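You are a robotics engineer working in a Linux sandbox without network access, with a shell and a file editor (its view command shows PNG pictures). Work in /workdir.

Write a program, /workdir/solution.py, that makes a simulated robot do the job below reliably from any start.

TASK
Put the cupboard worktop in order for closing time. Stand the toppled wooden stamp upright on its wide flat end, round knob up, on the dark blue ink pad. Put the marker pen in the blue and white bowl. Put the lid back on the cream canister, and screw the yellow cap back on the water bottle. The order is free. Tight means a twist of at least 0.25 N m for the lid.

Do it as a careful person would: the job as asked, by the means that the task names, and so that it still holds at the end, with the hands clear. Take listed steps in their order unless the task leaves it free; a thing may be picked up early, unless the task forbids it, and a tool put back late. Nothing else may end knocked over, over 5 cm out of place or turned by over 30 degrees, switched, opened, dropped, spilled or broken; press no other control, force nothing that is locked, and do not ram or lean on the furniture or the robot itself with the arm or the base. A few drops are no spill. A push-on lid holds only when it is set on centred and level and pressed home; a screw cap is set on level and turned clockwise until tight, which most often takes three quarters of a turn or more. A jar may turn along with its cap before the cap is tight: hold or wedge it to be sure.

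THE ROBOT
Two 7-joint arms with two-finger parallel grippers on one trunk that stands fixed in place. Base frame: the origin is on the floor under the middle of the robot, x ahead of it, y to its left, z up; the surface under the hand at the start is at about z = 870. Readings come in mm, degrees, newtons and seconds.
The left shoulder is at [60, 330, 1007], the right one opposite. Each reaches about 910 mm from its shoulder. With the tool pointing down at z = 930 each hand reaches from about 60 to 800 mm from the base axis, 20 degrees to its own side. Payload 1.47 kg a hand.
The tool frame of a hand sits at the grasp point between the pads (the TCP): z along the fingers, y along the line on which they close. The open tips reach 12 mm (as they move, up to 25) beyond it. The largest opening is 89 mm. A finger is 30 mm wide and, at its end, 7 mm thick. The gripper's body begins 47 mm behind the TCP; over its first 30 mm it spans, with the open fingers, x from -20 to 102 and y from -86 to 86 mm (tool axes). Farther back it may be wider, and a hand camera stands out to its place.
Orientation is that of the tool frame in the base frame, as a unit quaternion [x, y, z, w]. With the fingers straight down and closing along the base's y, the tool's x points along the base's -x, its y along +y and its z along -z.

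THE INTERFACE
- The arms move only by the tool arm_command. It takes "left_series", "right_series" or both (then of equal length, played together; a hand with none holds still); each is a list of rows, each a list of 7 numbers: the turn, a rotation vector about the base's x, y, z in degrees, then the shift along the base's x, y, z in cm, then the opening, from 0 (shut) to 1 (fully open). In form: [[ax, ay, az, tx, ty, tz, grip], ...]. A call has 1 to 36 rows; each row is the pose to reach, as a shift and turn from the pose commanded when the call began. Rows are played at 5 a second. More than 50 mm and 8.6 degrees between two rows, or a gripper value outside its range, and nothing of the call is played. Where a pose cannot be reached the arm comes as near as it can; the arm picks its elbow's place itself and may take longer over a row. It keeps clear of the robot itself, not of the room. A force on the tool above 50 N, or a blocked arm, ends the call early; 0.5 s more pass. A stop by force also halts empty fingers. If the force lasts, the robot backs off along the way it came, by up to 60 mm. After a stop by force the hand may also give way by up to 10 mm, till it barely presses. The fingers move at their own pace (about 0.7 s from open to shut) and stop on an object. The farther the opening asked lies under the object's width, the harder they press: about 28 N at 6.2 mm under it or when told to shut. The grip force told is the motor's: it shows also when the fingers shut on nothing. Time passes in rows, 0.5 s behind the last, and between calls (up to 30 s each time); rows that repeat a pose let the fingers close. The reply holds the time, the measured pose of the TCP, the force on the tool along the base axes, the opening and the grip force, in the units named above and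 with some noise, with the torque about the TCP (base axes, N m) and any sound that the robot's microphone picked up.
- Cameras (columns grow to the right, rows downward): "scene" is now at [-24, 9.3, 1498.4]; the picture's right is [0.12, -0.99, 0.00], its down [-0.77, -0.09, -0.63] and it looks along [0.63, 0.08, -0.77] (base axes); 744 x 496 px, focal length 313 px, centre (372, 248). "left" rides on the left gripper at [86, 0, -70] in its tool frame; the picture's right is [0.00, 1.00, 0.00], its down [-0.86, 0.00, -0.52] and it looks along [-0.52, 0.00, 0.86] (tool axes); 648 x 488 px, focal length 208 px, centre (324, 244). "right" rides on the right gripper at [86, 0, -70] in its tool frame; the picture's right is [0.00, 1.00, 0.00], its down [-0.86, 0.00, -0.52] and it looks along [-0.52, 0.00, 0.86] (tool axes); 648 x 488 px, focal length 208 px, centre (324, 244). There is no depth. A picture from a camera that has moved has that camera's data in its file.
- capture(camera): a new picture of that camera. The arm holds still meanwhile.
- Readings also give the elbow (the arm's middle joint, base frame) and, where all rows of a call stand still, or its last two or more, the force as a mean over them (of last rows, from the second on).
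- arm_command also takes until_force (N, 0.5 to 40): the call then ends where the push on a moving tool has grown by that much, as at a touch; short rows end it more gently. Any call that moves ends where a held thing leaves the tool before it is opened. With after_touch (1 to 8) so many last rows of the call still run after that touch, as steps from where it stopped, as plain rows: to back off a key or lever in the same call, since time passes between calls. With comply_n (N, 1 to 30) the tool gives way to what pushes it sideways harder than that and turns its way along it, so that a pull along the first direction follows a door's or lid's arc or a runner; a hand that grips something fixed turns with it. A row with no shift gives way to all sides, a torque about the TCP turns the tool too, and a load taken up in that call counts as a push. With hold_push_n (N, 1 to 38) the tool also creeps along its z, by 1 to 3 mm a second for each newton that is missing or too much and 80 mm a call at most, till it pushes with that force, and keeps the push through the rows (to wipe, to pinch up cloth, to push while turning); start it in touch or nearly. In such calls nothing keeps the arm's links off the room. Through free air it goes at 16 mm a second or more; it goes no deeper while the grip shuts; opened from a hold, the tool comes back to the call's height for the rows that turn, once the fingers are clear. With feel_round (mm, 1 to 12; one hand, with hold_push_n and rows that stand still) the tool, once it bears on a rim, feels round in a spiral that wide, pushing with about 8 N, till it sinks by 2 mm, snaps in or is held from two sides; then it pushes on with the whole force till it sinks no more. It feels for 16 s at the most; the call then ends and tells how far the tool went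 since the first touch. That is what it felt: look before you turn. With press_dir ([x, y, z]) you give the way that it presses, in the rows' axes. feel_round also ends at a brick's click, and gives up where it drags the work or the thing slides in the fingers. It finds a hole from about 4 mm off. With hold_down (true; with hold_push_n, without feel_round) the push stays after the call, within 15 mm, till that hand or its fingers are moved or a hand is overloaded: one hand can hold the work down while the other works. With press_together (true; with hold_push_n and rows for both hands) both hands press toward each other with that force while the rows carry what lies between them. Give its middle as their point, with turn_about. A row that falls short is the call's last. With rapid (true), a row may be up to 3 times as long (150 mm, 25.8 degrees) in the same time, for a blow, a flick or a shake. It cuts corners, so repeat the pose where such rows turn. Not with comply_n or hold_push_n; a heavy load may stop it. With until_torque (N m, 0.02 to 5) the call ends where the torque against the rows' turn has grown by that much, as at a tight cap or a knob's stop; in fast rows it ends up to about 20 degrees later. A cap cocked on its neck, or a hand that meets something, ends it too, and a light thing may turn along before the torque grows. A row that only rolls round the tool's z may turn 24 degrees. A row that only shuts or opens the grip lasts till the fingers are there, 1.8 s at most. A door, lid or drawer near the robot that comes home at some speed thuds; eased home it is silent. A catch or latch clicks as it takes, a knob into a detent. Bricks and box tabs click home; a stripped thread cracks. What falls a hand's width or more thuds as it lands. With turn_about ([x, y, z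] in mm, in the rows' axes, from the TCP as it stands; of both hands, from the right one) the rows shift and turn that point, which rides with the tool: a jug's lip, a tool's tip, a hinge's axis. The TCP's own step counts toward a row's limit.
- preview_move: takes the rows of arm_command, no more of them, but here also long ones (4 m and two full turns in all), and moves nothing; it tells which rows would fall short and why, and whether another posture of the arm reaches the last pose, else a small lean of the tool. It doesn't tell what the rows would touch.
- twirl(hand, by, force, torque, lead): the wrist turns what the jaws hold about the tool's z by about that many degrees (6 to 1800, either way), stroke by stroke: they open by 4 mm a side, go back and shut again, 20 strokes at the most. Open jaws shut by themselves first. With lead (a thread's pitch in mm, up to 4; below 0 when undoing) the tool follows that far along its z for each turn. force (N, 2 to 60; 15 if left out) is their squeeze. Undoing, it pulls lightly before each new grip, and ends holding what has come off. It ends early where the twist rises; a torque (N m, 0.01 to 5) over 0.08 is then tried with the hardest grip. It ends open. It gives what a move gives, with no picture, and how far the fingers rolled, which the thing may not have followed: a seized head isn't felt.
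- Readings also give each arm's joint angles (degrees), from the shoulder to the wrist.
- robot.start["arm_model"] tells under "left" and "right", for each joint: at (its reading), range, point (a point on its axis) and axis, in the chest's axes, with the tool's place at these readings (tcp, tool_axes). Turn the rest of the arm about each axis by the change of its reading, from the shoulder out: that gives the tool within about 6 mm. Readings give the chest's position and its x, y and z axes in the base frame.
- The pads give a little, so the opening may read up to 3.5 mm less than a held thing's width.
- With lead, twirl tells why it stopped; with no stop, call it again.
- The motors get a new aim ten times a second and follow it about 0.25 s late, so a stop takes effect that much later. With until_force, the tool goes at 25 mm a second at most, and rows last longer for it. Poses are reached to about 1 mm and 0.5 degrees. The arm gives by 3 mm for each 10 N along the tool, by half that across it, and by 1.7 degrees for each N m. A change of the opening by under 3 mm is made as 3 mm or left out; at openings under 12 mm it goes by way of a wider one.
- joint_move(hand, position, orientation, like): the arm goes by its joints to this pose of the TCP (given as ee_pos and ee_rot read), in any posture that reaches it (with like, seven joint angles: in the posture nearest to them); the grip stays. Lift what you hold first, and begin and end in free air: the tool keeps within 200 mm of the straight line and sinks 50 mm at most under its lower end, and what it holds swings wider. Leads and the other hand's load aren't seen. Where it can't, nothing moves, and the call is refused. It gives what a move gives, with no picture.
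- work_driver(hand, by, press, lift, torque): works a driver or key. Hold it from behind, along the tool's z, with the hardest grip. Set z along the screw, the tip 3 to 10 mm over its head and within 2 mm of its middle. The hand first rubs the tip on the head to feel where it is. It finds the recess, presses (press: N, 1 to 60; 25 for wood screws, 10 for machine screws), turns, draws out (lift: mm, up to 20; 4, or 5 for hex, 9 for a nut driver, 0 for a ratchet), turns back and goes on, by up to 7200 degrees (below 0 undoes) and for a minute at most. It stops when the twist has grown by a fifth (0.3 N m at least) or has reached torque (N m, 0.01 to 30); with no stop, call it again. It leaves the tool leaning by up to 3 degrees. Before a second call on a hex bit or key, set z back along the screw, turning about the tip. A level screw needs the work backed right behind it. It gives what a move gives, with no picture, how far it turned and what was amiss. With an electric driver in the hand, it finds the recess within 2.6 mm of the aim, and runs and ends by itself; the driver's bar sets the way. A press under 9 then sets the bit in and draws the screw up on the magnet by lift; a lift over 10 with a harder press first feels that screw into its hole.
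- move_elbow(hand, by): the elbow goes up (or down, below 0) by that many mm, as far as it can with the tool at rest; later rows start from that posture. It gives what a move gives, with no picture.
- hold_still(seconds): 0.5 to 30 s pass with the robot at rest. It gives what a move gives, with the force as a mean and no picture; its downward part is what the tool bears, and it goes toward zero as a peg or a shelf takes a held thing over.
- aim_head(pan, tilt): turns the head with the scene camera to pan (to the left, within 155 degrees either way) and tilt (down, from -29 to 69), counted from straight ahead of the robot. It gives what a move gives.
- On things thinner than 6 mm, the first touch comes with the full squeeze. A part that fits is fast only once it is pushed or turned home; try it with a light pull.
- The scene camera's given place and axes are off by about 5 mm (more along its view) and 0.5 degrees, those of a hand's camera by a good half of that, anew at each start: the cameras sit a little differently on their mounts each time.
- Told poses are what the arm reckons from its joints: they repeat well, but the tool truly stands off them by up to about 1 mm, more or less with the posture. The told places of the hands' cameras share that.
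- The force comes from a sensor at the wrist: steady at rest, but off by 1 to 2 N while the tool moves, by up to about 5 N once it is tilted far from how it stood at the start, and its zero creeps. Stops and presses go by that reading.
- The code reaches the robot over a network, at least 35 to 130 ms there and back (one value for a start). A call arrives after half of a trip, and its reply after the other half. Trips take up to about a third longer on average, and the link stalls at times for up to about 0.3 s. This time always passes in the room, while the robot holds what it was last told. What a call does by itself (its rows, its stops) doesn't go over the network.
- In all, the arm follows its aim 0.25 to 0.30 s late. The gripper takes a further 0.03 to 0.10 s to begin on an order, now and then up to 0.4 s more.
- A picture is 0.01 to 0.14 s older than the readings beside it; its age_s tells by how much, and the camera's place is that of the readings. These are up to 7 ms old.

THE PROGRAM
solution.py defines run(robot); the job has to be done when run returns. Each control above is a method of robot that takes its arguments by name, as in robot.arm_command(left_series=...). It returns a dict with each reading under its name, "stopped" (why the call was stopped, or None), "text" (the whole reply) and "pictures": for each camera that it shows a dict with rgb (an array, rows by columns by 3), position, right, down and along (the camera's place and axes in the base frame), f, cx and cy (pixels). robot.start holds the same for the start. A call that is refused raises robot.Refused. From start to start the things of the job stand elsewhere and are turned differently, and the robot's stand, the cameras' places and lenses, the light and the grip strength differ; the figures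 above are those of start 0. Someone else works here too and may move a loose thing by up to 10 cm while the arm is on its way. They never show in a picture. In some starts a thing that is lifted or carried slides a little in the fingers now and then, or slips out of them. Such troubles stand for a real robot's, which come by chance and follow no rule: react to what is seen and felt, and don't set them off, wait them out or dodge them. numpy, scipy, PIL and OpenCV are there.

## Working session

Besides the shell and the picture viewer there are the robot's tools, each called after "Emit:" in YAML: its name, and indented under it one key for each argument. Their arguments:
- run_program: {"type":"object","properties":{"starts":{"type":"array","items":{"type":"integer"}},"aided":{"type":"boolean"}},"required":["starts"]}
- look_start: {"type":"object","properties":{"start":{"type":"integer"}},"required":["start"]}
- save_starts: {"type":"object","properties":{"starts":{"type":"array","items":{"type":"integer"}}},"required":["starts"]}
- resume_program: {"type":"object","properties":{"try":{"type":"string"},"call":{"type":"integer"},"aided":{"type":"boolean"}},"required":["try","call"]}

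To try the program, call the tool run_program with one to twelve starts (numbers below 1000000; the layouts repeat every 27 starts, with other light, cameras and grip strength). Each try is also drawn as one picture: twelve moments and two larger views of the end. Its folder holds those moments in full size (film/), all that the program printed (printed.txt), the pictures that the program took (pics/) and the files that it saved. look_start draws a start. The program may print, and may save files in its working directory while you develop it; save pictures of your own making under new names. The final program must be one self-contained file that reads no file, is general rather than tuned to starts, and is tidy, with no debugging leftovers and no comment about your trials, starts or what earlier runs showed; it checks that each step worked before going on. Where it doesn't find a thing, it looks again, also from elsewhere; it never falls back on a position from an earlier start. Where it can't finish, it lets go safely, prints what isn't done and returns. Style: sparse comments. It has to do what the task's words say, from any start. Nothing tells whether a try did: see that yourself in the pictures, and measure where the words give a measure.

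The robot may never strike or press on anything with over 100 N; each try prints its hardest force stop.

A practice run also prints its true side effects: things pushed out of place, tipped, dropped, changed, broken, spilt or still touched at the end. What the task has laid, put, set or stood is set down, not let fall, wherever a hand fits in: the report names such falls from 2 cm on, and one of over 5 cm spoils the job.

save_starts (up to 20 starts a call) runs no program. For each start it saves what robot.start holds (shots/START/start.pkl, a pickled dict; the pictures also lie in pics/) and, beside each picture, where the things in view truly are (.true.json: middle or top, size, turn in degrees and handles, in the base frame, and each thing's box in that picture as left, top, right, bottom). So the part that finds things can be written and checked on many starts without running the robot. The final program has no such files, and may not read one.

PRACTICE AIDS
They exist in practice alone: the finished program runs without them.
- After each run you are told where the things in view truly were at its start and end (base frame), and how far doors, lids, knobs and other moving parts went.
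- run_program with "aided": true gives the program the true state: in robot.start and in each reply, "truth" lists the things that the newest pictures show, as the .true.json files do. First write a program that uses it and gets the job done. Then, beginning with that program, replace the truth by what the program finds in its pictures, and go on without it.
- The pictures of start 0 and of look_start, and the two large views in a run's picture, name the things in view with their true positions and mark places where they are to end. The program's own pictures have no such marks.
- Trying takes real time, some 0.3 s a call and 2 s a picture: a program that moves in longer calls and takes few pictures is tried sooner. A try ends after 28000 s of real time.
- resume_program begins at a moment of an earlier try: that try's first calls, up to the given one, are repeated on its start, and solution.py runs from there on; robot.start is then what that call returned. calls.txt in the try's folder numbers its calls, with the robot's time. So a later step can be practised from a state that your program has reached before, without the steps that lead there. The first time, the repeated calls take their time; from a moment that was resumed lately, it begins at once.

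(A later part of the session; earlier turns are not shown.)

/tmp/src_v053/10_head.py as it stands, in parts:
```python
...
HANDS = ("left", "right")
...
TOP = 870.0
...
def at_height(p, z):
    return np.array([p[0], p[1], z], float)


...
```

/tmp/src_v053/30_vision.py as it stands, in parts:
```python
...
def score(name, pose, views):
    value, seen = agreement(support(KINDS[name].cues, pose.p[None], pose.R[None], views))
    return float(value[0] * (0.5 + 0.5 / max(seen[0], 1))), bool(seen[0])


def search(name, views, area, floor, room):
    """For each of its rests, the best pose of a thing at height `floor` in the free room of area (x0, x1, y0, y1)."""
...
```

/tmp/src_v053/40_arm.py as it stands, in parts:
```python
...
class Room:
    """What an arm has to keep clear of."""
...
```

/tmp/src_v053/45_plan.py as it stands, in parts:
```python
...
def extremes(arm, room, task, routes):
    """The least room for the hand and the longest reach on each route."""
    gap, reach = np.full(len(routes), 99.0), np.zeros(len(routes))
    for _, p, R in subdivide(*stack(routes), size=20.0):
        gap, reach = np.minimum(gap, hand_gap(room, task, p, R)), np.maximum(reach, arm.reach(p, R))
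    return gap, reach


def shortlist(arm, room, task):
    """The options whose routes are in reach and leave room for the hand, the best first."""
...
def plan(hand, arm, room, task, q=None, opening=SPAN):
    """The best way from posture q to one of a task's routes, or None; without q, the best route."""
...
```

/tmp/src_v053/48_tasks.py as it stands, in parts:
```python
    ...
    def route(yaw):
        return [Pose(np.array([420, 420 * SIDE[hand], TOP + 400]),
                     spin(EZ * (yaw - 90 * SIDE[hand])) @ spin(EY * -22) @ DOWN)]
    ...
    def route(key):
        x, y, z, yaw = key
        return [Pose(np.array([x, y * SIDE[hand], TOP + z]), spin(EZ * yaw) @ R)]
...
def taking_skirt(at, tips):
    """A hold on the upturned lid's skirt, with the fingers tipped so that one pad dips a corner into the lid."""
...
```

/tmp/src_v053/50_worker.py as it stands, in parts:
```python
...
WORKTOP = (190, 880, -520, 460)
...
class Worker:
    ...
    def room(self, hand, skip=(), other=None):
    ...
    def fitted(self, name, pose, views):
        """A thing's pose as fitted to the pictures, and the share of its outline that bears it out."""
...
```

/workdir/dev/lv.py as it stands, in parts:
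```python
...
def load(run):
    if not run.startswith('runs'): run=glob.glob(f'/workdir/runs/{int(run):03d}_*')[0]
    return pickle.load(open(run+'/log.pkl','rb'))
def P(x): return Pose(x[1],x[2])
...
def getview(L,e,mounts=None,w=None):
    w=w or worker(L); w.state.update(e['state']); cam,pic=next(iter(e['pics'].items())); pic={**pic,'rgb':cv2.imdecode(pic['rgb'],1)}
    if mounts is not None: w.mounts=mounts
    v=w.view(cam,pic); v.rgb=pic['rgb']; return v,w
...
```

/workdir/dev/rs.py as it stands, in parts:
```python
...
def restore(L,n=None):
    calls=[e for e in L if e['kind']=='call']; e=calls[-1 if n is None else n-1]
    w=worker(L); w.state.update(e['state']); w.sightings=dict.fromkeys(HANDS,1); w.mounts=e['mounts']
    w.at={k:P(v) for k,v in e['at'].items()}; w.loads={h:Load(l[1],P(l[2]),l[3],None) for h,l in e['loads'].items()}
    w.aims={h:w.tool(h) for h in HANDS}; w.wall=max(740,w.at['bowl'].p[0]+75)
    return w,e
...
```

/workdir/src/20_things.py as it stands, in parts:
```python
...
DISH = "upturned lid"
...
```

Emit:
resume_program:
  try: "053_start414"
  call: 77
  aided: true

```text
start 414: the program ran to its end; ended at 729 s after 281 calls; force stops 0; side effects: none; picture: runs/055_start414/film.png
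truly, at the start (base frame, mm): rubber stamp middle [464.0, 308.0, 886.0], turned 28.0 degrees; ink pad middle [400.0, 198.0, 876.0], turned 45.0 degrees; water bottle middle [547.0, 75.0, 976.0], turned 55.0 degrees; canister middle [358.0, -178.0, 937.0], turned -165.0 degrees; marker pen middle [361.0, -94.0, 879.0], turned -1.0 degrees; cereal bowl middle [803.0, -69.0, 904.0], turned -18.0 degrees; lid middle [400.0, 0.0, 876.0], turned 90.0 degrees
truly, at the end (base frame, mm): rubber stamp middle [406.0, 200.0, 922.0], turned -56.0 degrees; ink pad middle [400.0, 198.0, 876.0], turned 45.0 degrees; water bottle middle [547.0, 75.0, 976.0], turned 55.0 degrees; canister middle [358.0, -179.0, 937.0], turned -165.0 degrees; marker pen middle [813.0, -48.0, 918.0], turned -118.0 degrees; cereal bowl middle [803.0, -69.0, 904.0], turned -18.0 degrees; lid middle [358.0, -179.0, 1014.0], turned 81.0 degrees; spray bottle trigger middle [720.0, 207.0, 1095.0], turned to -0.0 degrees (shut 0.0, open 20.0); lid middle [547.0, 75.0, 1080.0], turned -178.0 degrees; roll of bin bags middle [544.0, 280.0, 896.0], turned 90.0 degrees; microfibre cloth middle [499.0, 571.0, 873.0], its own corners [[673.0, 410.0, 873.0], [658.0, 734.0, 873.0], [335.0, 725.0, 874.0], [350.0, 402.0, 873.0]], 100% lying open
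truly, parts that move: spray bottle trigger turns from 0 (shut) to 20 (open) degrees: -0 at the start, -0 to -0 on the way, -0 at the end; right store cupboard door turns from 0 (shut) to 108 (open) degrees: 0 at the start, 0 to 0 on the way, 0 at the end
The lid lies upside down and is turned over first.
The upturned lid is laid out in a clear place first.
The lid lies upside down and is turned over first.
Trouble: neither hand can bring the upturned lid to its place.
The lid is laid out in a clear place first.
Trouble: the lid is not where it was.
Trouble: the pen slipped out of the fingers.
Trouble: the pen slipped out of the fingers.
The lid lies upside down and is turned over first.
{'lid', 'stamp', 'pen', 'cap'}
```

```bash
cd /workdir; python3 dev/lv.py runs/055_start414 t 0 290 | grep -v "capture\|> park" | cut -c1-150 | awk '!/arm_com . \[4[0-9][0-9]\.[0-9], -?[0-9.]+, 12[0-9][0-9]/' | sed -n 1,170p
```

```text
   > take_stock
   > turn_lid_over
   > take upturned lid
      TROUBLE take neither hand can bring the upturned lid to its place
      TROUBLE turn_lid_over neither hand can bring the upturned lid to its place
   > take upturned lid
   > approach right upturned lid
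 21 t 213.5 arm_com r [613.3, -145.6, 996.4] F[-0.1, 0.0, 0.1] op23.7   
      located upturned lid [ 583.5 -104.1  892. ]
   > close_on right upturned lid 3.0
 23 t 214.9 arm_com r [623.1, -139.2, 996.7] F[-0.3, 0.0, 0.1] op23.7   
 24 t 219.2 arm_com r [623.1, -139.1, 928.5] F[-0.2, -0.1, 0.1] op23.7 until_force=4  
 25 t 220.7 arm_com r [623.1, -139.0, 928.7] F[0.0, 0.1, 0.4] op3.9   
 26 t 222.2 arm_com r [622.9, -138.2, 963.0] F[-0.3, -0.1, -0.5] op3.9   
      load [ -0.8 -52.8  14.7] [  0.3   0.1 134.7] upturned lid [ 583.2 -103.5  926.2] lean 179.8 
   > put_down right
 28 t 224.2 arm_com r [622.1, -137.6, 983.0] F[-0.2, -0.2, -0.6] op3.9   
 29 t 227.3 arm_com r [616.1, -83.3, 983.5] F[-0.2, -0.1, -0.3] op3.9   
 32 t 230.3 arm_com r [616.2, -83.1, 938.5] F[-0.3, -0.1, -0.4] op3.9 until_force=5  
 33 t 232.6 arm_com r [616.2, -83.5, 927.4] F[-0.4, -0.2, 0.4] op3.9 until_force=4 stopped in row 9 (right hand): the force on the tool changed by as 
 34 t 233.8 arm_com r [616.2, -83.5, 927.4] F[-0.2, -0.1, 0.0] op20.8   
 35 t 236.0 arm_com r [615.3, -83.2, 987.7] F[-0.2, -0.1, 0.0] op20.8   
   > take_stock
 37 t 242.4 joint_m r [420.0, -419.9, 1270.1] F[0.1, 0.1, 0.3] op20.8   
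   > turn_lid_over
   > take upturned lid
      TROUBLE take neither hand can bring the upturned lid to its place
      TROUBLE turn_lid_over neither hand can bring the upturned lid to its place
   > recover
   > take_stock
   > lid_canister
   > take lid
      TROUBLE take neither hand can bring the lid to its place
      TROUBLE lid_canister neither hand can bring the lid to its place
   > take lid
   > approach left lid
 68 t 324.4 arm_com l [442.2, 309.4, 994.4] F[0.3, 0.5, -0.1] op35.1   
      TROUBLE locate the lid is not where it was
      located lid [453.8 291.6 892. ] err [-127.2  414.6    0. ]
      TROUBLE approach the lid is not where it was
      TROUBLE take the lid is not where it was
   > recover
   > take_stock
   > put_pen_away
   > take pen
   > approach right pen
 85 t 365.5 [cpu 17] joint_m r [355.5, -140.0, 1215.3] F[-0.3, -0.3, -0.3] op88.9   
 86 t 366.7 arm_com r [355.6, -139.7, 1215.3] F[-0.3, -0.4, -0.3] op36.4   
 89 t 373.1 [cpu 5] arm_com r [355.5, -139.7, 1215.3] F[-0.3, -0.4, -0.3] op36.4   
 92 t 376.5 arm_com r [439.3, -85.3, 961.1] F[-0.3, -0.3, -0.4] op36.4   
      located pen [359.1 -92.9 879. ] err [-1.9  1.1  0. ]
   > close_on right pen 17
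 94 t 377.7 arm_com r [439.3, -85.3, 961.3] F[-0.3, -0.5, -0.4] op36.4   
 95 t 381.9 arm_com r [404.8, -91.2, 903.2] F[-0.3, -0.3, -0.1] op36.4 until_force=4  
 96 t 383.1 arm_com r [404.8, -91.2, 903.2] F[-0.3, -0.3, 0.0] op20.3   
 97 t 384.3 arm_com r [405.1, -90.9, 937.5] F[-0.3, -0.3, 0.0] op0.0  stopped in row 5 (right hand): the held thing left the tool; the commanded pose 
      TROUBLE take the pen slipped out of the fingers
      TROUBLE put_pen_away the pen slipped out of the fingers
   > recover
 98 t 386.6 arm_com r [347.1, -131.0, 1215.4] F[-0.1, -0.4, -0.1] op0.0   
 99 t 391.8 joint_m r [420.1, -419.9, 1269.9] F[0.0, 0.1, 0.3] op0.0   
   > take_stock
109 t 404.9 joint_m r [449.8, -179.2, 1224.7] F[-0.2, -0.2, 0.1] op88.9   
112 t 409.6 joint_m r [420.2, -420.3, 1270.4] F[0.1, 0.1, 0.1] op88.9   
   > put_pen_away
   > take pen
   > approach right pen
114 t 431.9 [cpu 17] joint_m r [353.7, -141.4, 1215.0] F[-0.2, -0.4, -0.2] op88.9   
115 t 433.3 arm_com r [353.8, -141.5, 1215.0] F[-0.2, -0.4, -0.2] op35.6   
118 t 436.6 arm_com r [438.1, -87.6, 961.4] F[-0.2, -0.4, -0.3] op35.6   
      located pen [358.1 -98.7 879. ] err [-1.9  1.3  1. ]
   > close_on right pen 17
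120 t 437.8 arm_com r [438.0, -91.0, 961.9] F[-0.2, -0.4, -0.2] op35.6   
121 t 442.0 arm_com r [403.2, -96.9, 903.2] F[-0.1, -0.4, -0.2] op35.6 until_force=4  
122 t 443.2 arm_com r [403.2, -96.9, 903.2] F[-0.2, -0.4, -0.3] op17.9   
123 t 444.8 arm_com r [402.8, -96.8, 938.1] F[0.0, -0.4, -0.4] op17.9   
      load [29.6 -0.  38.5] [  2.1 155.6  -9.6] pen [357.7 -97.8 919.9] err [-1.3  2.2  6.9] lean 6.0 36
   > approach right bowl
125 t 447.4 arm_com r [433.5, -91.9, 990.0] F[-0.1, -0.4, -0.4] op17.9   
126 t 449.0 arm_com r [556.7, -96.2, 992.6] F[0.3, -0.3, 0.2] op0.0  stopped in row 5 (right hand): the held thing left the tool; the commanded pose i
      TROUBLE approach the pen slipped out of the fingers
      TROUBLE put_pen_away the pen slipped out of the fingers
   > recover
128 t 455.6 joint_m r [420.0, -420.5, 1269.6] F[0.3, -0.2, 0.3] op0.0   
   > take_stock
   > stand_stamp
   > take stamp
   > approach left stamp
146 t 490.6 arm_com l [436.3, 364.3, 957.4] F[0.5, 0.0, -0.4] op48.1   
      located stamp [463.2 309.5 886. ] err [-0.8  1.5  0. ]
   > close_on left stamp 31
148 t 491.7 arm_com l [432.4, 363.7, 957.7] F[0.8, 0.5, -0.4] op48.1   
149 t 496.1 arm_com l [450.5, 330.7, 901.5] F[0.6, 0.4, -0.5] op48.1 until_force=4  
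150 t 497.1 arm_com l [452.1, 330.7, 901.9] F[0.5, 0.4, -0.4] op48.1   
151 t 498.3 arm_com l [452.1, 330.7, 901.9] F[0.6, 0.4, -0.2] op30.4   
152 t 499.9 arm_com l [451.9, 330.5, 936.8] F[0.5, 0.5, -1.0] op30.4   
      load [-43.1  -0.2  48.5] [-93.5  93.8 -49.5] stamp [463.2 309.4 920.9] err [-0.8  1.4  1.9] lean 90.0 85
   > approach left pad
154 t 502.0 arm_com l [451.7, 331.1, 1036.2] F[0.7, 0.6, -1.0] op30.4   
155 t 505.8 arm_com l [389.5, 189.0, 1036.1] F[-0.8, -1.0, -2.6] op30.4   
158 t 507.4 arm_com l [388.9, 189.3, 985.8] F[-0.6, -0.9, -2.5] op30.4   
      load [-42.9  -0.2  48.6] [-93.4  93.7 -49.6] stamp [402.1 198.4 962. ] err [-1.9 -0.6  2. ] lean 0.4 5
      located pad [401.2 197.1 876.5] err [ 1.2 -0.9  0.5]
160 t 508.5 arm_com l [388.2, 187.9, 985.8] F[-0.5, -0.9, -2.7] op30.4   
161 t 510.7 arm_com l [388.5, 187.9, 955.5] F[-0.7, -1.0, -2.8] op30.4 until_force=5  
162 t 512.5 arm_com l [388.5, 187.7, 948.8] F[-0.5, -0.7, -1.1] op30.4 until_force=4 stopped in row 6 (left hand): the force on the tool changed by as
163 t 513.9 arm_com l [388.5, 187.6, 948.8] F[-0.7, -0.8, -2.1] op47.3   
164 t 516.3 arm_com l [346.9, 160.3, 982.9] F[-0.6, -1.0, -2.0] op47.3   
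165 t 518.5 arm_com l [347.1, 160.2, 1270.6] F[-0.5, -0.9, -2.3] op47.3   
   > take_stock
   > turn_lid_over
   > take upturned lid
   > approach right upturned lid
186 t 560.6 arm_com r [614.6, -129.8, 992.5] F[0.5, 0.0, 0.4] op23.7   
      located upturned lid [ 570.1 -126.7  890.4]
   > close_on right upturned lid 3.0
188 t 561.7 arm_com r [613.0, -125.2, 992.5] F[0.5, -0.3, 0.3] op23.7   
189 t 565.9 arm_com r [577.7, -92.1, 944.4] F[0.4, -0.1, 0.4] op23.7 until_force=4  
190 t 566.9 arm_com r [578.6, -92.1, 945.9] F[0.5, -0.2, 0.3] op23.7   
191 t 567.9 arm_com r [577.7, -91.2, 944.6] F[0.4, -0.2, 0.2] op23.7   
192 t 569.2 arm_com r [577.7, -91.2, 944.4] F[0.5, 0.0, 0.3] op2.3   
193 t 570.9 arm_com r [577.3, -91.2, 978.8] F[0.6, -0.2, -0.3] op2.3   
      load [ 8.9 53.  15. ] [ 73.1  30.  117.8] upturned lid [ 569.7 -126.6  924.8] lean 149.1 
   > put_down right
195 t 572.9 arm_com r [558.2, -98.9, 1028.5] F[0.5, -0.1, -0.2] op2.3   
196 t 577.7 arm_com r [377.5, -4.6, 1027.9] F[0.3, 0.0, -0.5] op2.3   
199 t 579.3 arm_com r [377.2, -4.6, 961.7] F[0.3, 0.0, -0.5] op2.3   
200 t 582.1 arm_com r [377.1, -4.6, 917.3] F[0.2, 0.0, -0.4] op2.3 until_force=5  
201 t 584.3 arm_com r [377.3, -4.5, 906.4] F[0.8, 0.2, 0.6] op2.3 until_force=4 stopped in row 9 (right hand): the force on the tool changed by as muc
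202 t 585.5 arm_com r [377.1, -4.2, 905.3] F[0.3, 0.0, -0.1] op18.7   
203 t 587.5 arm_com r [426.4, -33.0, 924.6] F[0.3, 0.1, -0.1] op18.7   
   > take_stock
205 t 593.8 joint_m r [419.4, -420.0, 1270.5] F[0.4, -0.1, 0.5] op18.7   
   > lid_canister
   > take lid
   > approach left lid
223 t 628.4 [cpu 2] arm_com l [386.4, 89.1, 1269.7] F[0.6, 0.9, -0.3] op45.5   
226 t 631.8 arm_com l [426.1, 59.6, 987.7] F[0.3, 0.8, -0.3] op45.5   
      located lid [426.1  59.7 892. ] err [ 1.1 -0.3  0. ]
   > close_on left lid 20.5
228 t 632.9 arm_com l [426.2, 59.6, 987.7] F[0.3, 0.8, -0.2] op45.5   
229 t 637.1 arm_com l [425.8, 59.9, 923.0] F[0.5, 0.7, 0.0] op45.5 until_force=4  
230 t 638.7 arm_com l [425.8, 59.9, 922.8] F[0.6, 0.9, 0.2] op20.8   
231 t 640.3 arm_com l [425.2, 59.7, 958.5] F[0.5, 0.7, -0.9] op20.8   
      load [ 0.4 -0.2 52.8] [155.7 -90.2  -0.3] lid [425.6  59.5 927.7] err [ 0.6 -0.5  0.7] lean 0.4 0
   > approach left canister
233 t 642.8 arm_com l [424.5, 59.7, 1099.9] F[0.5, 0.6, -0.9] op20.8   
234 t 645.2 arm_com l [341.3, -119.6, 1099.9] F[0.3, 0.7, -0.7] op20.8   
      load [ 0.2 -0.2 52.8] [-155.6   90.1    0.1] lid [ 341.5 -119.8 1069.1] err [-0.5 -0.8  0.1] lean 0.2 0
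      located canister [ 358.2 -178.8  937.5] err [ 0.2 -0.8  0.5]
238 t 649.1 arm_com l [357.5, -178.4, 1069.6] F[0.4, 0.5, -0.6] op20.8 until_force=5  
239 t 652.9 arm_com l [358.1, -178.6, 1045.1] F[0.1, 1.0, 0.5] op20.8 until_force=4 stopped in row 16 (left hand): the force on the tool changed by as
240 t 654.1 arm_com l [358.1, -178.6, 1045.1] F[0.4, 0.8, 0.0] op40.3   {'heard': 'snap'}
241 t 655.9 arm_com l [358.0, -177.9, 1099.4] F[0.4, 0.8, -0.2] op40.3   
      located lid [ 358.3 -178.6 1014. ] err [ 0.3 -0.6  0. ]
243 t 657.4 arm_com l [357.9, -177.9, 1099.4] F[0.4, 0.9, -0.2] op0.0   
244 t 658.8 arm_com l [358.0, -178.3, 1074.6] F[0.4, 0.6, -0.1] op0.0   
245 t 661.5 arm_com l [357.6, -178.5, 1060.5] F[0.5, 0.8, 0.4] op0.0 until_force=4 stopped in row 11 (left hand): the force on the tool changed by as 
246 t 664.5 arm_com l [357.5, -178.9, 1060.2] F[-0.2, 3.6, 22.2] op0.0 hold_push_n=22  
247 t 666.5 arm_com l [358.4, -177.9, 1083.9] F[0.2, 0.7, -0.4] op0.0   
248 t 667.9 arm_com l [358.6, -179.0, 1100.0] F[0.4, 0.7, -0.1] op0.0   
249 t 669.5 arm_com l [308.0, -92.9, 1215.3] F[0.4, 0.5, 0.2] op0.0   
250 t 672.2 joint_m l [419.9, 420.2, 1269.7] F[0.6, 0.8, -0.8] op0.0   
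   > put_pen_away
   > take pen
   > approach right pen
255 t 693.6 [cpu 16] joint_m r [459.9, -154.9, 1214.4] F[0.5, -0.1, 0.2] op88.9   
259 t 697.9 arm_com r [487.3, -143.3, 959.8] F[0.3, -0.2, 0.5] op35.6   
      located pen [ 443.7 -103.9  879. ] err [-1.3  1.1  1. ]
   > close_on right pen 17
```

View /workdir/runs/055_start414/film.png

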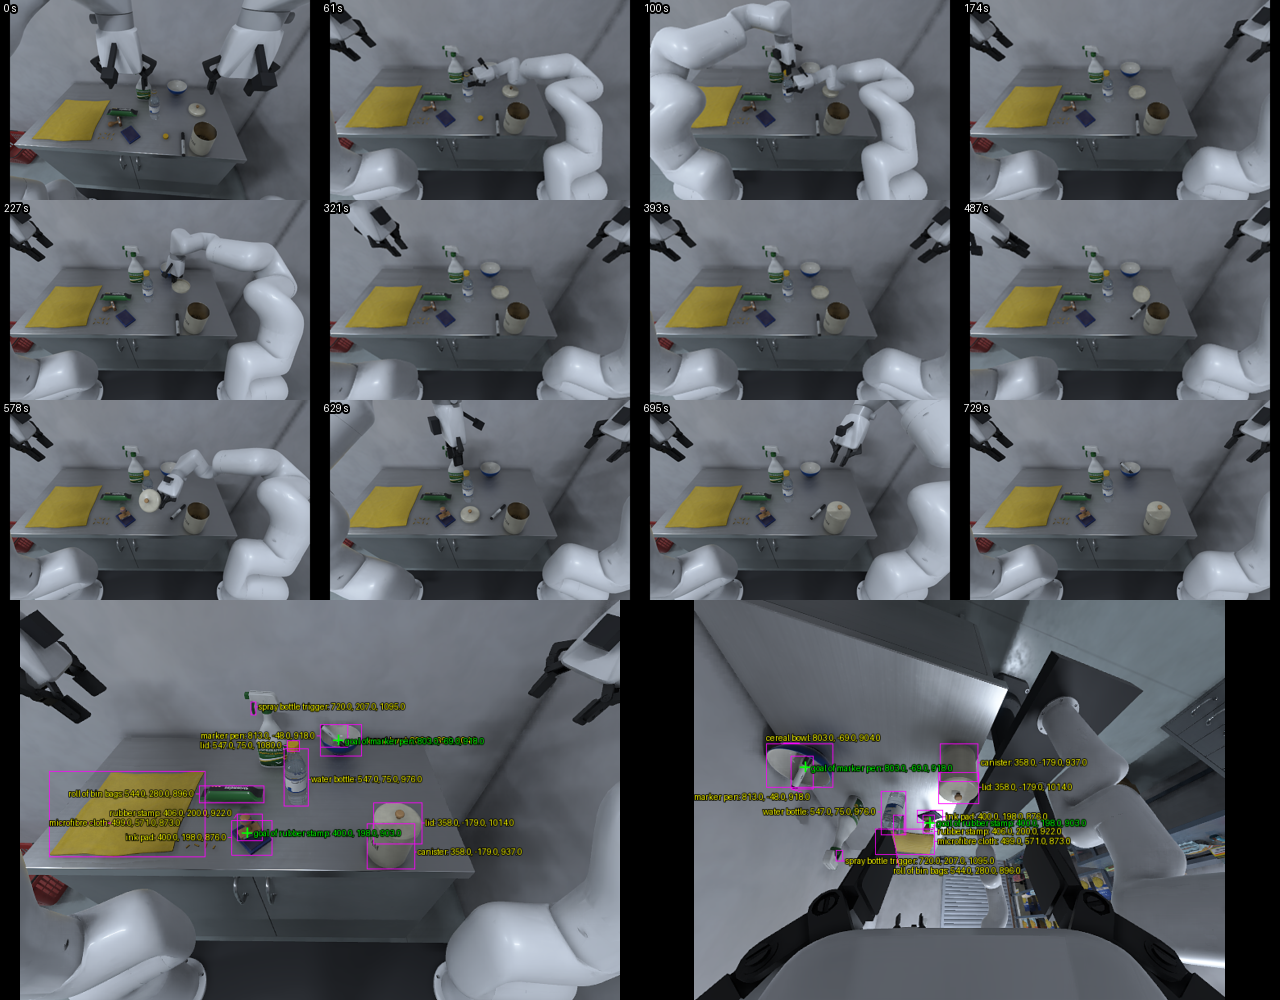

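```bash
cd /workdir; cat dev/dish.py | head -40; sed -n 1,100p src/48_tasks.py; sed -n 1,187p src/45_plan.py
```

```text
import sys,os,json; sys.path.insert(0,'/workdir/dev')
from rs import *
import PIL.Image as I
L=load('runs/048_start402'); mounts=[e for e in L if 'mounts' in e][-1]['mounts']
def vw(run,name):
    f=f'{run}/pics/{name}'; j=json.load(open(f+'.json')); cam=name.split('_')[1]
    rgb=np.array(I.open(f+'.png').convert('RGB')); v=View(cam,{**j,'rgb':rgb},mounts[cam]); v.rgb=rgb; return v
Vs=[vw('runs/047_start402',n) for n in ('105_scene','107_right','116_right','131_right','134_right','149_right')]
if __name__=='__main__':
    KINDS['x']=KINDS['lid']._replace(outlines=KINDS['lid'].outlines[:1])
    def hit(v,z):
        m=cv2.GaussianBlur(v.layers['cream'],(0,0),6); best=None
        g=lattice(np.arange(560,800,4),np.arange(-330,-100,4),[z]); s=sample(m,v.pixels(g)); return g[s>0.9*s.max()].mean(0)
    print([hit(v,TOP+35) for v in Vs]); c=hit(Vs[3],TOP+35); res=[]
    for tilt,yaw in [(0,0)]+[(25,y) for y in range(0,360,60)]:
        p=Pose(at_height(c,TOP+42),spin(EZ*yaw)@spin(EY*(180-tilt)))
        for _ in range(2): pp,q=fit({'x':p},Vs,(30,30,20,20,20,0),reaches=(12,8,4,2)); p=pp['x']
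        print(tilt,yaw,p.p,'lean %.1f bearing %.0f q %.2f'%(p.lean,bearing(p.R[:,2]),q['x'])); res.append((q['x'],p))
    p=max(res,key=lambda r:r[0])[1]
    mont([overlay(v,{'lid':p},3,(p.p,65)) for v in Vs],3,'/tmp/m.png')
# ---------------------------------------------------------------- routes for the steps

ROUND = range(0, 360, 15)


def pointing_down(yaw):
    return spin(EZ * yaw) @ DOWN


def pinch(point, R, openings, floor):
    """The tool pose that gets the pads as far round `point` as the floor allows, and how far that is."""
    corners = np.vstack([finger_corners(w) for w in openings]) @ R.T
    tip = tip_depth(openings[-1])
    room = point[2] - floor + (corners[:, 2] - tip * R[2, 2]).min()
    side = np.sign(R[2, 0])
    steps = lattice(np.arange(0, 12.1, 0.5), [0], np.arange(-9, 13.1, 0.5))
    spots = steps * [-side, 0, -1] + [0, 0, tip]
    fits = (spots @ R[2] - tip * R[2, 2]) <= room
    bite = np.where(fits, np.minimum(15 - steps[:, 0], steps[:, 2]) - 0.05 * steps[:, 0], -99)
    return Pose(point - R @ spots[np.argmax(bite)], R), bite.max()


def parking(hand):
    def route(yaw):
        return [Pose(np.array([420, 420 * SIDE[hand], TOP + 400]),
                     spin(EZ * (yaw - 90 * SIDE[hand])) @ spin(EY * -22) @ DOWN)]
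    return Task([(abs(yaw) / 5, yaw) for yaw in (0, -15, 15)], route)


def drawing_back(hand, R, load):
    """Takes a hand out of the way without tipping it; a load is kept low where there is room."""
    def route(key):
        x, y, z, yaw = key
        return [Pose(np.array([x, y * SIDE[hand], TOP + z]), spin(EZ * yaw) @ R)]
    keys = product((460, 400, 520), (370, 310, 430), (130, 240, 370) if load else [370], (0, -30, 30, -60, 60))
    options = [(np.hypot(k[0] - 460, k[1] - 370) / 12 + k[2] / 10 + abs(k[3]) / 10, k) for k in keys]
    return carrying(load, options, route, 0) if load else Task(options, route)


def looking_down(spot):
    def route(key):
        yaw, height = key
        R = pointing_down(yaw)
        return [Pose(at_height(spot, HIGH + height) - 30 * R[:, 0], R)]
    return Task([(k[1] / 10, k) for k in product(ROUND[::2], (10, 60))], route)


def carrying(load, options, route, slack, touch=()):
    """A task with a load, at the end of which the fingers open by `slack`."""
    return Task(options, route, load.width + slack, load.width, touch, load)


def taking_from_above(at, name, height, width, opening):
    """Fingers straight down round a cap or a knob, their tips `height` over the thing's foot."""
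    def route(yaw):
        grasp = Pose(at[name].p + EZ * (height + tip_depth(width)), pointing_down(yaw))
        return [grasp.shifted(EZ * 65), grasp]
    return Task([(0, yaw) for yaw in ROUND], route, opening, width, (name,))


def taking_cap(at):
    return taking_from_above(at, "cap", CAP_GRASP - tip_depth(2 * CAP_R), 2 * CAP_R, 54)


def tipping_cap(at):
    """Takes the cap between the pads' corners and tips it by nearly a quarter turn."""
    def route(key):
        def pose(turn, height):
            R = spin(EZ * key[0]) @ spin(EY * (key[1] - turn)) @ DOWN
            return Pose(at["cap"].p + EZ * height - R @ (-11, 0, tip_depth(2 * CAP_R) - 2), R)
        return [pose(0, 75), pose(0, CAP_H / 2), pose(0, 21), pose(42, 22), pose(85, 18.5)]
    return Task([(key[1] - 52, key) for key in product(ROUND, (52, 58, 64))], route, 46, 2 * CAP_R, ("cap",))


def taking_lid(at):
    return taking_from_above(at, "lid", LID_CROWN + 3, 20.5, 46)


def hop(shift):
    """The steps of a shift along the top, lifted on the way by as much as its z says."""
    return shift * EZ, shift, shift * [1, 1, 0]


def holding_bottle(at, way, shift):
    """Level fingers that come down on both sides of the bottle."""
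    def route(key):
        turn, height = key
        hold = Pose(at["bottle"].p + EZ * height, np.c_[EZ, heading(way + turn - 90), heading(way + turn)])
        over = backed(hold, 10).shifted(EZ * (238 - height))
        return [over, hold.shifted(EZ * 55), hold, *(hold.shifted(step) for step in hop(shift))]
    return Task([(abs(k[0]) / 7 + abs(k[1] - 112) / 3, k) for k in product((0, -7, 7), (112, 104, 118))],
                route, SPAN, BOTTLE_WAIST, ("bottle",))


def topping(at, load, rim, aside, level):
    """Brings a cap or a lid over its vessel, to the side at first so that the camera sees past it."""
    def route(yaw):
        R = pointing_down(yaw) @ level
        seat = Pose(at[HOMES[load.name]].p + EZ * rim - R @ load.grasp.p, R)
        view = seat.shifted(EZ * 42 - aside * heading(bearing(R[:, 0])))
# ---------------------------------------------------------------- planning

# A route is a list of tool poses, of which the first is approached from above. A task offers routes
# by (cost, key); its fingers stand at `opening`, or at `width` on the thing, and may come at what `touch`
# names. A plan's `lead` lists the poses up to the route; given a `posture`, the third is reached by the joints.
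Load = namedtuple("Load", "name grasp width source", defaults=(None,))
Task = namedtuple("Task", "options route opening width touch load", defaults=(SPAN, SPAN, (), None))
Plan = namedtuple("Plan", "cost hand key lead posture final")
HIGH = TOP + 345.0


def without(task, key):
    return task._replace(options=[option for option in task.options if option[1] != key])


def stack(routes):
    return np.array([[w.p for w in r] for r in routes]), np.array([[w.R for w in r] for r in routes])


def subdivide(places, turns, size=30.0):
    """The poses along straight legs, each with the number of its leg, for many routes of equal length."""
    yield 0, places[:, 0], turns[:, 0]
    for i in range(places.shape[1] - 1):
        shift, turn = places[:, i + 1] - places[:, i], turn_between(turns[:, i], turns[:, i + 1])
        count = int(np.ceil(max(np.linalg.norm(shift, axis=1).max() / size,
                                np.linalg.norm(turn, axis=1).max() * 2.5 / size)))
        for t in np.arange(1, count + 1) / max(count, 1):
            yield i, places[:, i] + shift * t, spin(turn * t) @ turns[:, i]


def hand_gap(room, task, p, R):
    """The room that is left round the gripper and its load; fingertips may come nearer."""
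    def placed(points):
        return p[:, None] + points[:, :3] @ np.swapaxes(R, 1, 2)
    balls = gripper_balls(task.opening)
    points = placed(balls)
    gap = np.minimum(room.gap(points, balls[:, 3], task.touch), points[..., 2] - balls[:, 3] - TOP + 3)
    gap[:, :6] += 3
    gap = gap.min(1)
    if gap.min() < 20:
        corners = placed(np.vstack([finger_corners(task.opening), finger_corners(task.width)]))
        gap = np.minimum(gap, room.gap(corners, 0, task.touch).min(1) + 1)
    if task.load:
        balls = cover(task.load.name)
        points = placed(task.load.grasp(balls[:, :3]))
        gap = np.minimum(gap, room.gap(points, balls[:, 3], (*task.touch, "bowl")).min(1) + 3)
    return gap


def body_gap(arm, room, task, q):
    tcp, R, points, axes = arm.chain(q)
    centres, radii = arm.links(points, axes)
    links = np.minimum(room.gap(centres[:, 3:], radii[3:]), centres[:, 3:, 2] - radii[3:] - TOP - 10).min(1)
    hand = tcp[:, None] + np.array([(0, 0, -20), (0, 0, -110), CAMERA, (0, 0, -210)]) @ np.swapaxes(R, 1, 2)
    own = np.concatenate([centres[:, :3], centres[:, :1] - EZ * 110], 1)
    folded = np.linalg.norm(np.concatenate([hand, centres[:, -2:]], 1)[:, :, None] - own[:, None], axis=3)
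    return np.minimum(np.minimum(links - 6, folded.min((1, 2)) - 138), hand_gap(room, task, tcp, R))


def tightness(gap):
    return np.where(gap < 2, np.inf, 60 * np.exp(-np.maximum(gap, 0) / 7))


def rehearse(arm, room, task, q, routes, leaving=None):
    """Follows routes from postures q: the cost of each (infinite if it fails) and its last posture.

    Given `leaving`, the fingers keep that opening for two legs, and the start may be a tight place.
    """
    places, turns = stack(routes)
    # A leg of about half a turn might be taken either way round.
    half_turn = (np.sum(turns[:, 1:] * turns[:, :-1], (2, 3)) < -0.96).any(1)
    cost, worst, ease = np.where(half_turn, np.inf, 0.0), np.full(len(q), 99.0), np.full(len(q), 99.0)
    alive, q = np.arange(len(q)), q.copy()
    for count, (leg, p, R) in enumerate(subdivide(places, turns)):
        moved = 0
        for _ in range(3):
            change, error = arm.step(q[alive], p[alive], R[alive])
            q[alive] += change
            moved = moved + change
        early = leaving is not None and leg < 2
        gap = body_gap(arm, room, task._replace(opening=leaving, width=leaving) if early else task, q[alive])
        margin = np.minimum(q[alive] - arm.limits[:, 0], arm.limits[:, 1] - q[alive]).min(1)
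        if count == 0:
            first_gap, first_margin = gap.min(), margin.min()
        if leaving is not None and count < 3:
            gap, margin = gap + max(0, 12 - first_gap), margin + max(0, 8 - first_margin)
        worst[alive], ease[alive] = np.minimum(worst[alive], gap), np.minimum(ease[alive], margin)
        cost[alive] += (0.006 * np.abs(moved).sum(1) + 0.02 * np.maximum(np.abs(moved).max(1) - 14, 0) ** 2
                        + 1.5 * np.exp(-np.maximum(gap, 0) / 12))
        failed = (gap < 2) | (margin < 3) | (error > 1.0)
        cost[alive[failed]] = np.inf
        alive = alive[~failed]
        if not len(alive):
            break
    twisted = 0.05 * np.abs(q[:, 2]) + 0.15 * np.maximum(np.abs(q[:, 1]) - 50, 0)
    return cost + tightness(worst) + 25 * np.exp(-np.maximum(ease, 0) / 9) + twisted, q


def swing_cost(arm, room, task, start, goals):
    """The cost of going to each posture by the joints."""
    path = start + np.linspace(0, 1, 16)[:, None, None] * (goals - start)
    gap = body_gap(arm, room, task, path.reshape(-1, 7)).reshape(16, -1).min(0)
    tcp = arm.chain(path.reshape(-1, 7))[0].reshape(16, -1, 3)
    stray = np.linalg.norm(tcp - np.linspace(tcp[0], tcp[-1], 16), axis=2).max(0)
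    sink = np.minimum(tcp[0, :, 2], tcp[-1, :, 2]) - tcp[..., 2].min(0)
    cost = tightness(gap - 8) + 0.012 * np.abs(goals - start).sum(1)
    return np.where((stray < 170) & (sink < 40), cost, np.inf)


def extremes(arm, room, task, routes):
    """The least room for the hand and the longest reach on each route."""
    gap, reach = np.full(len(routes), 99.0), np.zeros(len(routes))
    for _, p, R in subdivide(*stack(routes), size=20.0):
        gap, reach = np.minimum(gap, hand_gap(room, task, p, R)), np.maximum(reach, arm.reach(p, R))
    return gap, reach


def shortlist(arm, room, task):
    """The options whose routes are in reach and leave room for the hand, the best first."""
    routes = [task.route(key) for _, key in task.options]
    if not routes:
        return []
    cost = np.array([c for c, _ in task.options], float)
    gap, reach = extremes(arm, room, task, routes)
    rank = cost + tightness(gap) + np.where(reach > 642, np.inf, 0.25 * np.maximum(reach - 590, 0))
    return [(rank[i], cost[i], task.options[i][1], routes[i]) for i in np.argsort(rank) if np.isfinite(rank[i])]


def aloft(arm, pose, z):
    """A pose lifted to height z, and drawn in toward the shoulder as far as the reach demands."""
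    spots = at_height(pose.p, max(z, pose.p[2])) - np.arange(0, 300, 10)[:, None] * heading(
        bearing(pose.p - arm.points[0]))
    return Pose(spots[np.argmax(arm.reach(spots, pose.R) <= max(610, arm.reach(*pose)))], pose.R)


def way_up(arm, room, task, q, opening):
    """The best way from posture q up into free air: its three poses, its cost and its last posture."""
    here = Pose(*(part[0] for part in arm.chain(q[None])[:2]))
    exits = [(0, here), (8, aloft(arm, here, here.p[2] + 70)), (8, backed(here, 60)), (12, backed(here, 130))]
    tries = list(product(exits, (0, 100, 200)))
    ways = [[here, out, aloft(arm, out, HIGH - less)] for (_, out), less in tries]
    costs, finals = rehearse(arm, room, task, np.tile(q, (len(ways), 1)), ways, opening)
    k = np.argmin(costs + [extra + less / 2 for (extra, _), less in tries])
    return ways[k], costs[k], finals[k]


def plan(hand, arm, room, task, q=None, opening=SPAN):
    """The best way from posture q to one of a task's routes, or None; without q, the best route."""
    rng = np.random.default_rng(0)
    listed, best = shortlist(arm, room, task), None
    if q is not None:
        (here, out, raised), rise, risen = way_up(arm, room, task, q, opening)
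    for first in range(0, min(len(listed), 240), 24):
        batch = listed[first:first + 24]
        if best and batch[0][0] > best.cost - 15:
            break
        tries = [item for item in batch for _ in range(10)]
        ways = [way for *_, route in batch for way in [[aloft(arm, route[0], HIGH), *route]] * 10]
        places, turns = stack(ways)
        postures = arm.postures(places[:, 0], turns[:, 0], rng)
        costs, finals = rehearse(arm, room, task, postures, ways)
        costs += [item[1] for item in tries]
        fine = np.isfinite(costs)
        if q is not None and fine.any():
            costs[fine] += swing_cost(arm, room, task, risen, postures[fine])
            costs += rise / 3 + (48 if task.load else 4)
        k = np.argmin(costs)
        lead = None if q is None else [out, raised, *ways[k][:2]]
        plans = [Plan(costs[k], hand, tries[k][2], lead, postures[k], finals[k])]
        if q is not None:
            tries, ways = list(product(batch, (0, 50, 100, 160, 225, 300))), []
            for (*_, route), lift in tries:
                level = max(here.p[2], route[0].p[2])
                level = max(level, min(level + lift, HIGH + 40))
                ways.append([here, out, aloft(arm, out, level), aloft(arm, route[0], level), *route])
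            costs, finals = rehearse(arm, room, task, np.tile(q, (len(ways), 1)), ways, opening)
            costs += [item[1] + lift * (0.045 if task.load else 0.005) for item, lift in tries]
            k = np.argmin(costs)
            plans.append(Plan(costs[k], hand, tries[k][0][2], ways[k][1:5], None, finals[k]))
        best = cheapest(plans + [best])
    return best


def cheapest(plans):
    return min((p for p in plans if p and np.isfinite(p.cost)), key=lambda p: p.cost, default=None)
```

```bash
cd /workdir; cat dev/rs.py | head -30; cat > dev/dish3.py <<'E'
import sys; sys.path.insert(0,'/workdir/dev')
from rs import *
L=load('runs/055_start414')
for call in (17,52):
    w,e=restore(L,call); print(list(w.at)); w.placed={'cap'}
    w.spots=np.mean(list(combinations_with_replacement([at_height(p.p,TOP) for p in w.at.values()],2)),1)
    p=w.at.get(DISH)
    if p is None: continue
    print(p.p,p.lean)
    for tip in (40,50,56,64):
      for h in HANDS:
        t=taking_skirt(w.at,[tip]); routes=[t.route(k) for _,k in t.options]; gap,reach=extremes(w.arms[h],w.room(h),t,routes)
        k=w.plan(h,t)
        print(tip,h,np.sort(gap)[::-1][:6].round(1),len(shortlist(w.arms[h],w.room(h),t)),k and (k.key,round(k.cost)))
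E
python3 dev/dish3.py
```

```text
import sys; sys.path.insert(0,'/workdir/dev')
from lv import *
def restore(L,n=None):
    calls=[e for e in L if e['kind']=='call']; e=calls[-1 if n is None else n-1]
    w=worker(L); w.state.update(e['state']); w.sightings=dict.fromkeys(HANDS,1); w.mounts=e['mounts']
    w.at={k:P(v) for k,v in e['at'].items()}; w.loads={h:Load(l[1],P(l[2]),l[3],None) for h,l in e['loads'].items()}
    w.aims={h:w.tool(h) for h in HANDS}; w.wall=max(740,w.at['bowl'].p[0]+75)
    return w,e
if __name__=='__main__':
  for run in ('runs/015_start0','runs/015_start8'):
    L=load(run); w,e=restore(L); h=list(w.loads)[0]
    task=parking(h)._replace(load=carried(*w.loads[h][:2])); way=w.plan(h,task); q=w.joints(h)
    print(q,way.posture,way.cost,way.lead[0].p,way.lead[1].p)
    path=q+np.linspace(0,1,16)[:,None]*(way.posture-q); tcp,R=w.arms[h].chain(path)[:2]
    print(np.linalg.norm(tcp-np.linspace(tcp[0],tcp[-1],16),axis=1).max(),tcp[:,2].min(),np.degrees(np.arccos(-R[:,2,2])))
    n,e,nxt=captures(L)[-1]; w,e=restore(L,n); v,w=getview(L,e,None,w); v=w.past_loads(v)
    p,qq=fit({'bowl':w.at['bowl']},[v],(30,30,0,0,0,0)); print(p['bowl'].p,qq,score('bowl',p['bowl'],[v]),[support([c],p['bowl'].p[None],np.eye(3)[None],[v]) for c in KINDS['bowl'].cues])
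  L=load('runs/015_start2'); V=[]
  for n,e,nxt in captures(L)[:5]:
    w,_=restore(L,20); V.append(getview(L,e,None,w)[0])
  w,_=restore(L,20)
  for k,p in w.at.items(): print(k,np.round(score(k,p,V),2),support(KINDS[k].cues,p.p[None],p.R[None],V).T*100)
['canister', 'bowl', 'pad', 'roll', 'spray', 'bottle', 'stamp', 'pen', 'cap']
['canister', 'bowl', 'pad', 'roll', 'spray', 'bottle', 'stamp', 'pen', 'cap', 'upturned lid']
[ 580.2 -122.7  914. ] 179.99999914622634
40 left [40.2 40.2 40.2 40.2 40.2 40.2] 12 ((135, -1, 40), 18)
40 right [40.2 40.2 40.2 40.2 40.2 40.2] 22 ((315, 1, 40), 12)
50 left [19.8 19.8 19.8 19.8 19.8 19.8] 7 ((135, -1, 50), 22)
50 right [19.8 19.8 19.8 19.8 19.8 19.8] 18 ((315, 1, 50), 18)
56 left [7.5 7.5 7.5 7.5 7.5 7.5] 5 ((135, -1, 56), 41)
56 right [7.5 7.5 7.5 7.5 7.5 7.5] 16 ((330, -1, 56), 38)
64 left [-8.9 -8.9 -8.9 -8.9 -8.9 -8.9] 0 None
64 right [-8.9 -8.9 -8.9 -8.9 -8.9 -8.9] 0 None
```

```bash
cd /workdir; cat > dev/dish4.py <<'E'
import sys; sys.path.insert(0,'/workdir/dev')
from rs import *
def merits(w,name,views):
    others=Room({n:p for n,p in w.at.items() if n in ('canister','bowl')+(('pad','roll','spray','bottle','stamp','pen') if name==DISH else ())})
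    out=[]
    for pose in search(name,views,WORKTOP,TOP,others):
        pose,q=w.fitted(name,pose,views); v=score(name,pose,views)[0]; out.append(f'{pose.p.round()} v{v:.2f} q{q:.2f} m{v*(.5+q):.2f}')
    return out
for run in sys.argv[1:]:
    L=load(run); n=0; stock=None
    for e in L:
        if e['kind']=='call':
            n+=1
            if stock is not None and e['pics']: stock.append(e)
        if e['kind']=='in' and e['fn']=='take_stock': stock=[]
        if e['kind']=='out' and e['fn']=='take_stock':
            if not ('lid' in e['at'] and e['at']['lid'][1][2]>950):
                w,_=restore(L,n); w.at={k:P(v) for k,v in e['at'].items()}
                V=[getview(L,x,None,w)[0] for x in stock[:5]]
                print(run[5:],n,[k for k in ('lid',DISH) if k in w.at],merits(w,'lid',V),'|',merits(w,DISH,V),flush=True)
            stock=None
E
python3 dev/dish4.py runs/055_start414 runs/051_start402 runs/052_start409 runs/054_start414 runs/046_start3{24,30,39,45} runs/033_start5{1,2,4,5,6,7,8,9} runs/033_start6{0,1,2,3}
```

```text
055_start414 17 ['upturned lid'] ['[454. 290. 870.] v0.43 q0.12 m0.27'] | ['[ 578. -105.  909.] v0.93 q0.50 m0.93', '[ 581. -104.  914.] v0.98 q0.82 m1.29']
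055_start414 51 ['upturned lid'] ['[451. 291. 870.] v0.41 q0.09 m0.24'] | ['[ 576. -121.  909.] v0.93 q0.52 m0.94', '[ 580. -123.  914.] v0.98 q0.87 m1.34']
055_start414 64 ['lid'] ['[454. 292. 870.] v0.57 q0.15 m0.37'] | ['[ 578. -127.  909.] v0.94 q0.59 m1.02', '[ 581. -125.  914.] v0.98 q0.94 m1.41']
055_start414 84 ['upturned lid'] ['[451. 289. 870.] v0.44 q0.11 m0.26'] | ['[ 576. -125.  909.] v0.94 q0.46 m0.91', '[ 580. -125.  914.] v0.99 q0.92 m1.40']
055_start414 113 ['upturned lid'] ['[456. 311. 870.] v0.42 q0.12 m0.26'] | ['[ 575. -121.  909.] v0.94 q0.55 m0.98', '[ 579. -122.  914.] v0.98 q0.91 m1.38']
055_start414 142 ['upturned lid'] ['[ 350. -126.  870.] v0.41 q0.06 m0.23'] | ['[ 561. -133.  909.] v0.96 q0.91 m1.35', '[ 565. -132.  914.] v0.84 q0.53 m0.86']
055_start414 179 ['upturned lid'] ['[404. 246. 870.] v0.48 q0.10 m0.29'] | ['[ 561. -133.  909.] v0.96 q0.93 m1.37', '[ 565. -132.  914.] v0.83 q0.55 m0.88']
055_start414 219 ['lid'] ['[427.  59. 870.] v0.98 q0.87 m1.34'] | ['[433.  45. 909.] v0.55 q0.34 m0.46', '[430.  42. 914.] v0.58 q0.28 m0.45']
051_start402 17 ['upturned lid'] ['[ 398. -422.  870.] v0.12 q0.09 m0.07'] | ['[ 703. -217.  909.] v0.97 q0.89 m1.35', '[ 707. -215.  914.] v0.78 q0.33 m0.64']
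051_start402 51 ['lid'] ['[ 629. -130.  870.] v0.98 q0.90 m1.37'] | ['[ 612. -122.  909.] v0.62 q0.31 m0.50', '[ 601. -121.  914.] v0.71 q0.19 m0.49']
054_start414 18 ['lid'] ['[ 619. -200.  870.] v0.96 q0.77 m1.22'] | ['[ 603. -191.  909.] v0.66 q0.21 m0.47', '[ 594. -194.  914.] v0.74 q0.26 m0.56']
046_start324 18 ['lid'] ['[ 487. -250.  870.] v0.96 q0.73 m1.18'] | ['[ 482. -239.  909.] v0.65 q0.30 m0.52', '[ 485. -219.  914.] v0.70 q0.34 m0.59']
046_start330 19 ['lid'] ['[ 640. -250.  870.] v0.95 q0.58 m1.03'] | ['[ 604. -235.  909.] v0.64 q0.18 m0.44', '[ 611. -246.  914.] v0.69 q0.24 m0.51']
046_start339 18 ['lid'] ['[ 601. -198.  870.] v1.00 q0.89 m1.39'] | ['[ 598. -178.  909.] v0.59 q0.28 m0.46', '[ 594. -173.  914.] v0.68 q0.33 m0.57']
046_start345 19 ['lid'] ['[ 532. -200.  870.] v1.00 q0.83 m1.33'] | ['[ 532. -172.  909.] v0.67 q0.20 m0.47', '[ 527. -175.  914.] v0.70 q0.35 m0.59']
033_start51 18 ['lid'] ['[ 702. -248.  870.] v0.90 q0.54 m0.94'] | ['[ 685. -223.  909.] v0.68 q0.27 m0.52', '[ 687. -219.  914.] v0.73 q0.45 m0.69']
033_start52 18 ['lid'] ['[ 619. -215.  870.] v0.99 q0.91 m1.40'] | ['[ 602. -202.  909.] v0.65 q0.24 m0.48', '[ 595. -197.  914.] v0.76 q0.15 m0.49']
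033_start54 18 ['lid'] ['[ 487. -249.  870.] v1.00 q0.80 m1.29'] | ['[ 491. -228.  909.] v0.65 q0.27 m0.50', '[ 488. -224.  914.] v0.70 q0.34 m0.59']
033_start55 18 ['lid'] ['[ 682. -247.  870.] v0.99 q0.85 m1.34'] | ['[ 663. -216.  909.] v0.68 q0.19 m0.47', '[ 651. -232.  914.] v0.71 q0.18 m0.48']
033_start56 19 ['lid'] ['[ 487. -301.  870.] v0.97 q0.78 m1.24'] | ['[ 489. -284.  909.] v0.60 q0.24 m0.45', '[ 488. -266.  914.] v0.72 q0.28 m0.56']
033_start57 19 ['lid'] ['[ 621. -399.  870.] v0.92 q0.67 m1.08'] | ['[ 603. -385.  909.] v0.66 q0.21 m0.47', '[ 596. -390.  914.] v0.70 q0.23 m0.51']
033_start58 19 ['lid'] ['[ 611. -249.  870.] v0.98 q0.74 m1.22'] | ['[ 587. -235.  909.] v0.67 q0.19 m0.47', '[ 606. -222.  914.] v0.68 q0.34 m0.57']
033_start59 18 ['lid'] ['[ 568. -135.  870.] v0.97 q0.82 m1.28'] | ['[ 553. -137.  909.] v0.61 q0.26 m0.46', '[ 548. -126.  914.] v0.69 q0.22 m0.50']
033_start60 18 ['lid'] ['[ 640. -250.  870.] v0.96 q0.69 m1.14'] | ['[ 606. -231.  909.] v0.68 q0.18 m0.46', '[ 612. -239.  914.] v0.70 q0.26 m0.53']
033_start61 18 ['lid'] ['[ 664. -249.  870.] v0.96 q0.66 m1.12'] | ['[ 638. -207.  909.] v0.72 q0.14 m0.46', '[ 650. -217.  914.] v0.68 q0.41 m0.62']
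033_start62 18 ['lid'] ['[ 576. -251.  870.] v1.00 q0.94 m1.43'] | ['[ 565. -238.  909.] v0.60 q0.29 m0.47', '[ 556. -236.  914.] v0.71 q0.21 m0.50']
033_start63 18 ['lid'] ['[ 619. -199.  870.] v0.97 q0.76 m1.22'] | ['[ 601. -166.  909.] v0.73 q0.15 m0.47', '[ 611. -174.  914.] v0.72 q0.35 m0.61']
```

```bash
cd /workdir; cat > dev/dish5.py <<'E'
import sys; sys.path.insert(0,'/workdir/dev')
from rs import *
for run in sys.argv[1:]:
    L=load(run); n=0; stock=None
    for e in L:
        if e['kind']=='call':
            n+=1
            if stock is not None and e['pics']: stock.append(e)
        if e['kind']=='in' and e['fn']=='take_stock': stock=[]
        if e['kind']=='out' and e['fn']=='take_stock':
            if ('lid' in e['at'] and e['at']['lid'][1][2]>950):
                w,_=restore(L,n); w.at={k:P(v) for k,v in e['at'].items()}
                V=[getview(L,x,None,w)[0] for x in stock[:5]]
                pose,q=w.fitted('lid',w.at['lid'],V); v=score('lid',pose,V)[0]
                print(run[5:],n,f'v{v:.2f} q{q:.2f} m{v*(.5+q):.2f}',end='; ',flush=True)
            stock=None
E
python3 dev/dish5.py runs/051_start402 runs/054_start414 runs/046_start3{24,30,39,45} runs/033_start5{1,2,4,5,6,7,8,9} runs/033_start6{0,1,2,3} runs/032_start4*
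```

```text
051_start402 142 v0.95 q0.61 m1.06; 051_start402 181 v0.95 q0.64 m1.09; 051_start402 220 v0.96 q0.60 m1.06; 051_start402 257 v0.96 q0.65 m1.11; 054_start414 154 v0.97 q0.59 m1.06; 046_start324 157 v0.98 q0.65 m1.13; 046_start330 154 v0.97 q0.57 m1.03; 046_start339 159 v0.98 q0.72 m1.20; 046_start345 156 v0.98 q0.59 m1.07; 033_start51 170 v0.98 q0.62 m1.11; 033_start52 159 v0.98 q0.52 m1.00; 033_start54 143 v0.98 q0.66 m1.14; 033_start54 179 v0.98 q0.66 m1.13; 033_start55 155 v0.97 q0.59 m1.06; 033_start56 159 v0.97 q0.61 m1.08; 033_start57 155 v0.94 q0.43 m0.88; 033_start58 168 v0.97 q0.56 m1.03; 033_start59 160 v0.98 q0.72 m1.19; 033_start60 148 v0.98 q0.63 m1.10; 033_start60 184 v0.98 q0.63 m1.11; 033_start61 149 v0.97 q0.61 m1.07; 033_start61 192 v0.97 q0.62 m1.08; 033_start62 152 v0.98 q0.66 m1.14; 033_start63 156 v0.98 q0.65 m1.13; 032_start40 169 v0.98 q0.59 m1.08; 032_start41 158 v0.98 q0.59 m1.06; 032_start42 174 v0.97 q0.75 m1.21; 032_start42 226 v0.96 q0.73 m1.18; 032_start42 276 v0.97 q0.71 m1.17; 032_start42 312 v0.96 q0.72 m1.17; 032_start42 355 v0.98 q0.60 m1.07; 032_start43 146 v0.96 q0.59 m1.05; 032_start43 183 v0.97 q0.60 m1.06; 032_start44 198 v0.96 q0.61 m1.07; 032_start45 158 v0.98 q0.57 m1.05; 032_start46 162 v0.97 q0.67 m1.13; 032_start47 160 v0.98 q0.59 m1.07; 032_start48 157 v0.94 q0.54 m0.98; 032_start49 156 v0.98 q0.61 m1.09; 
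```

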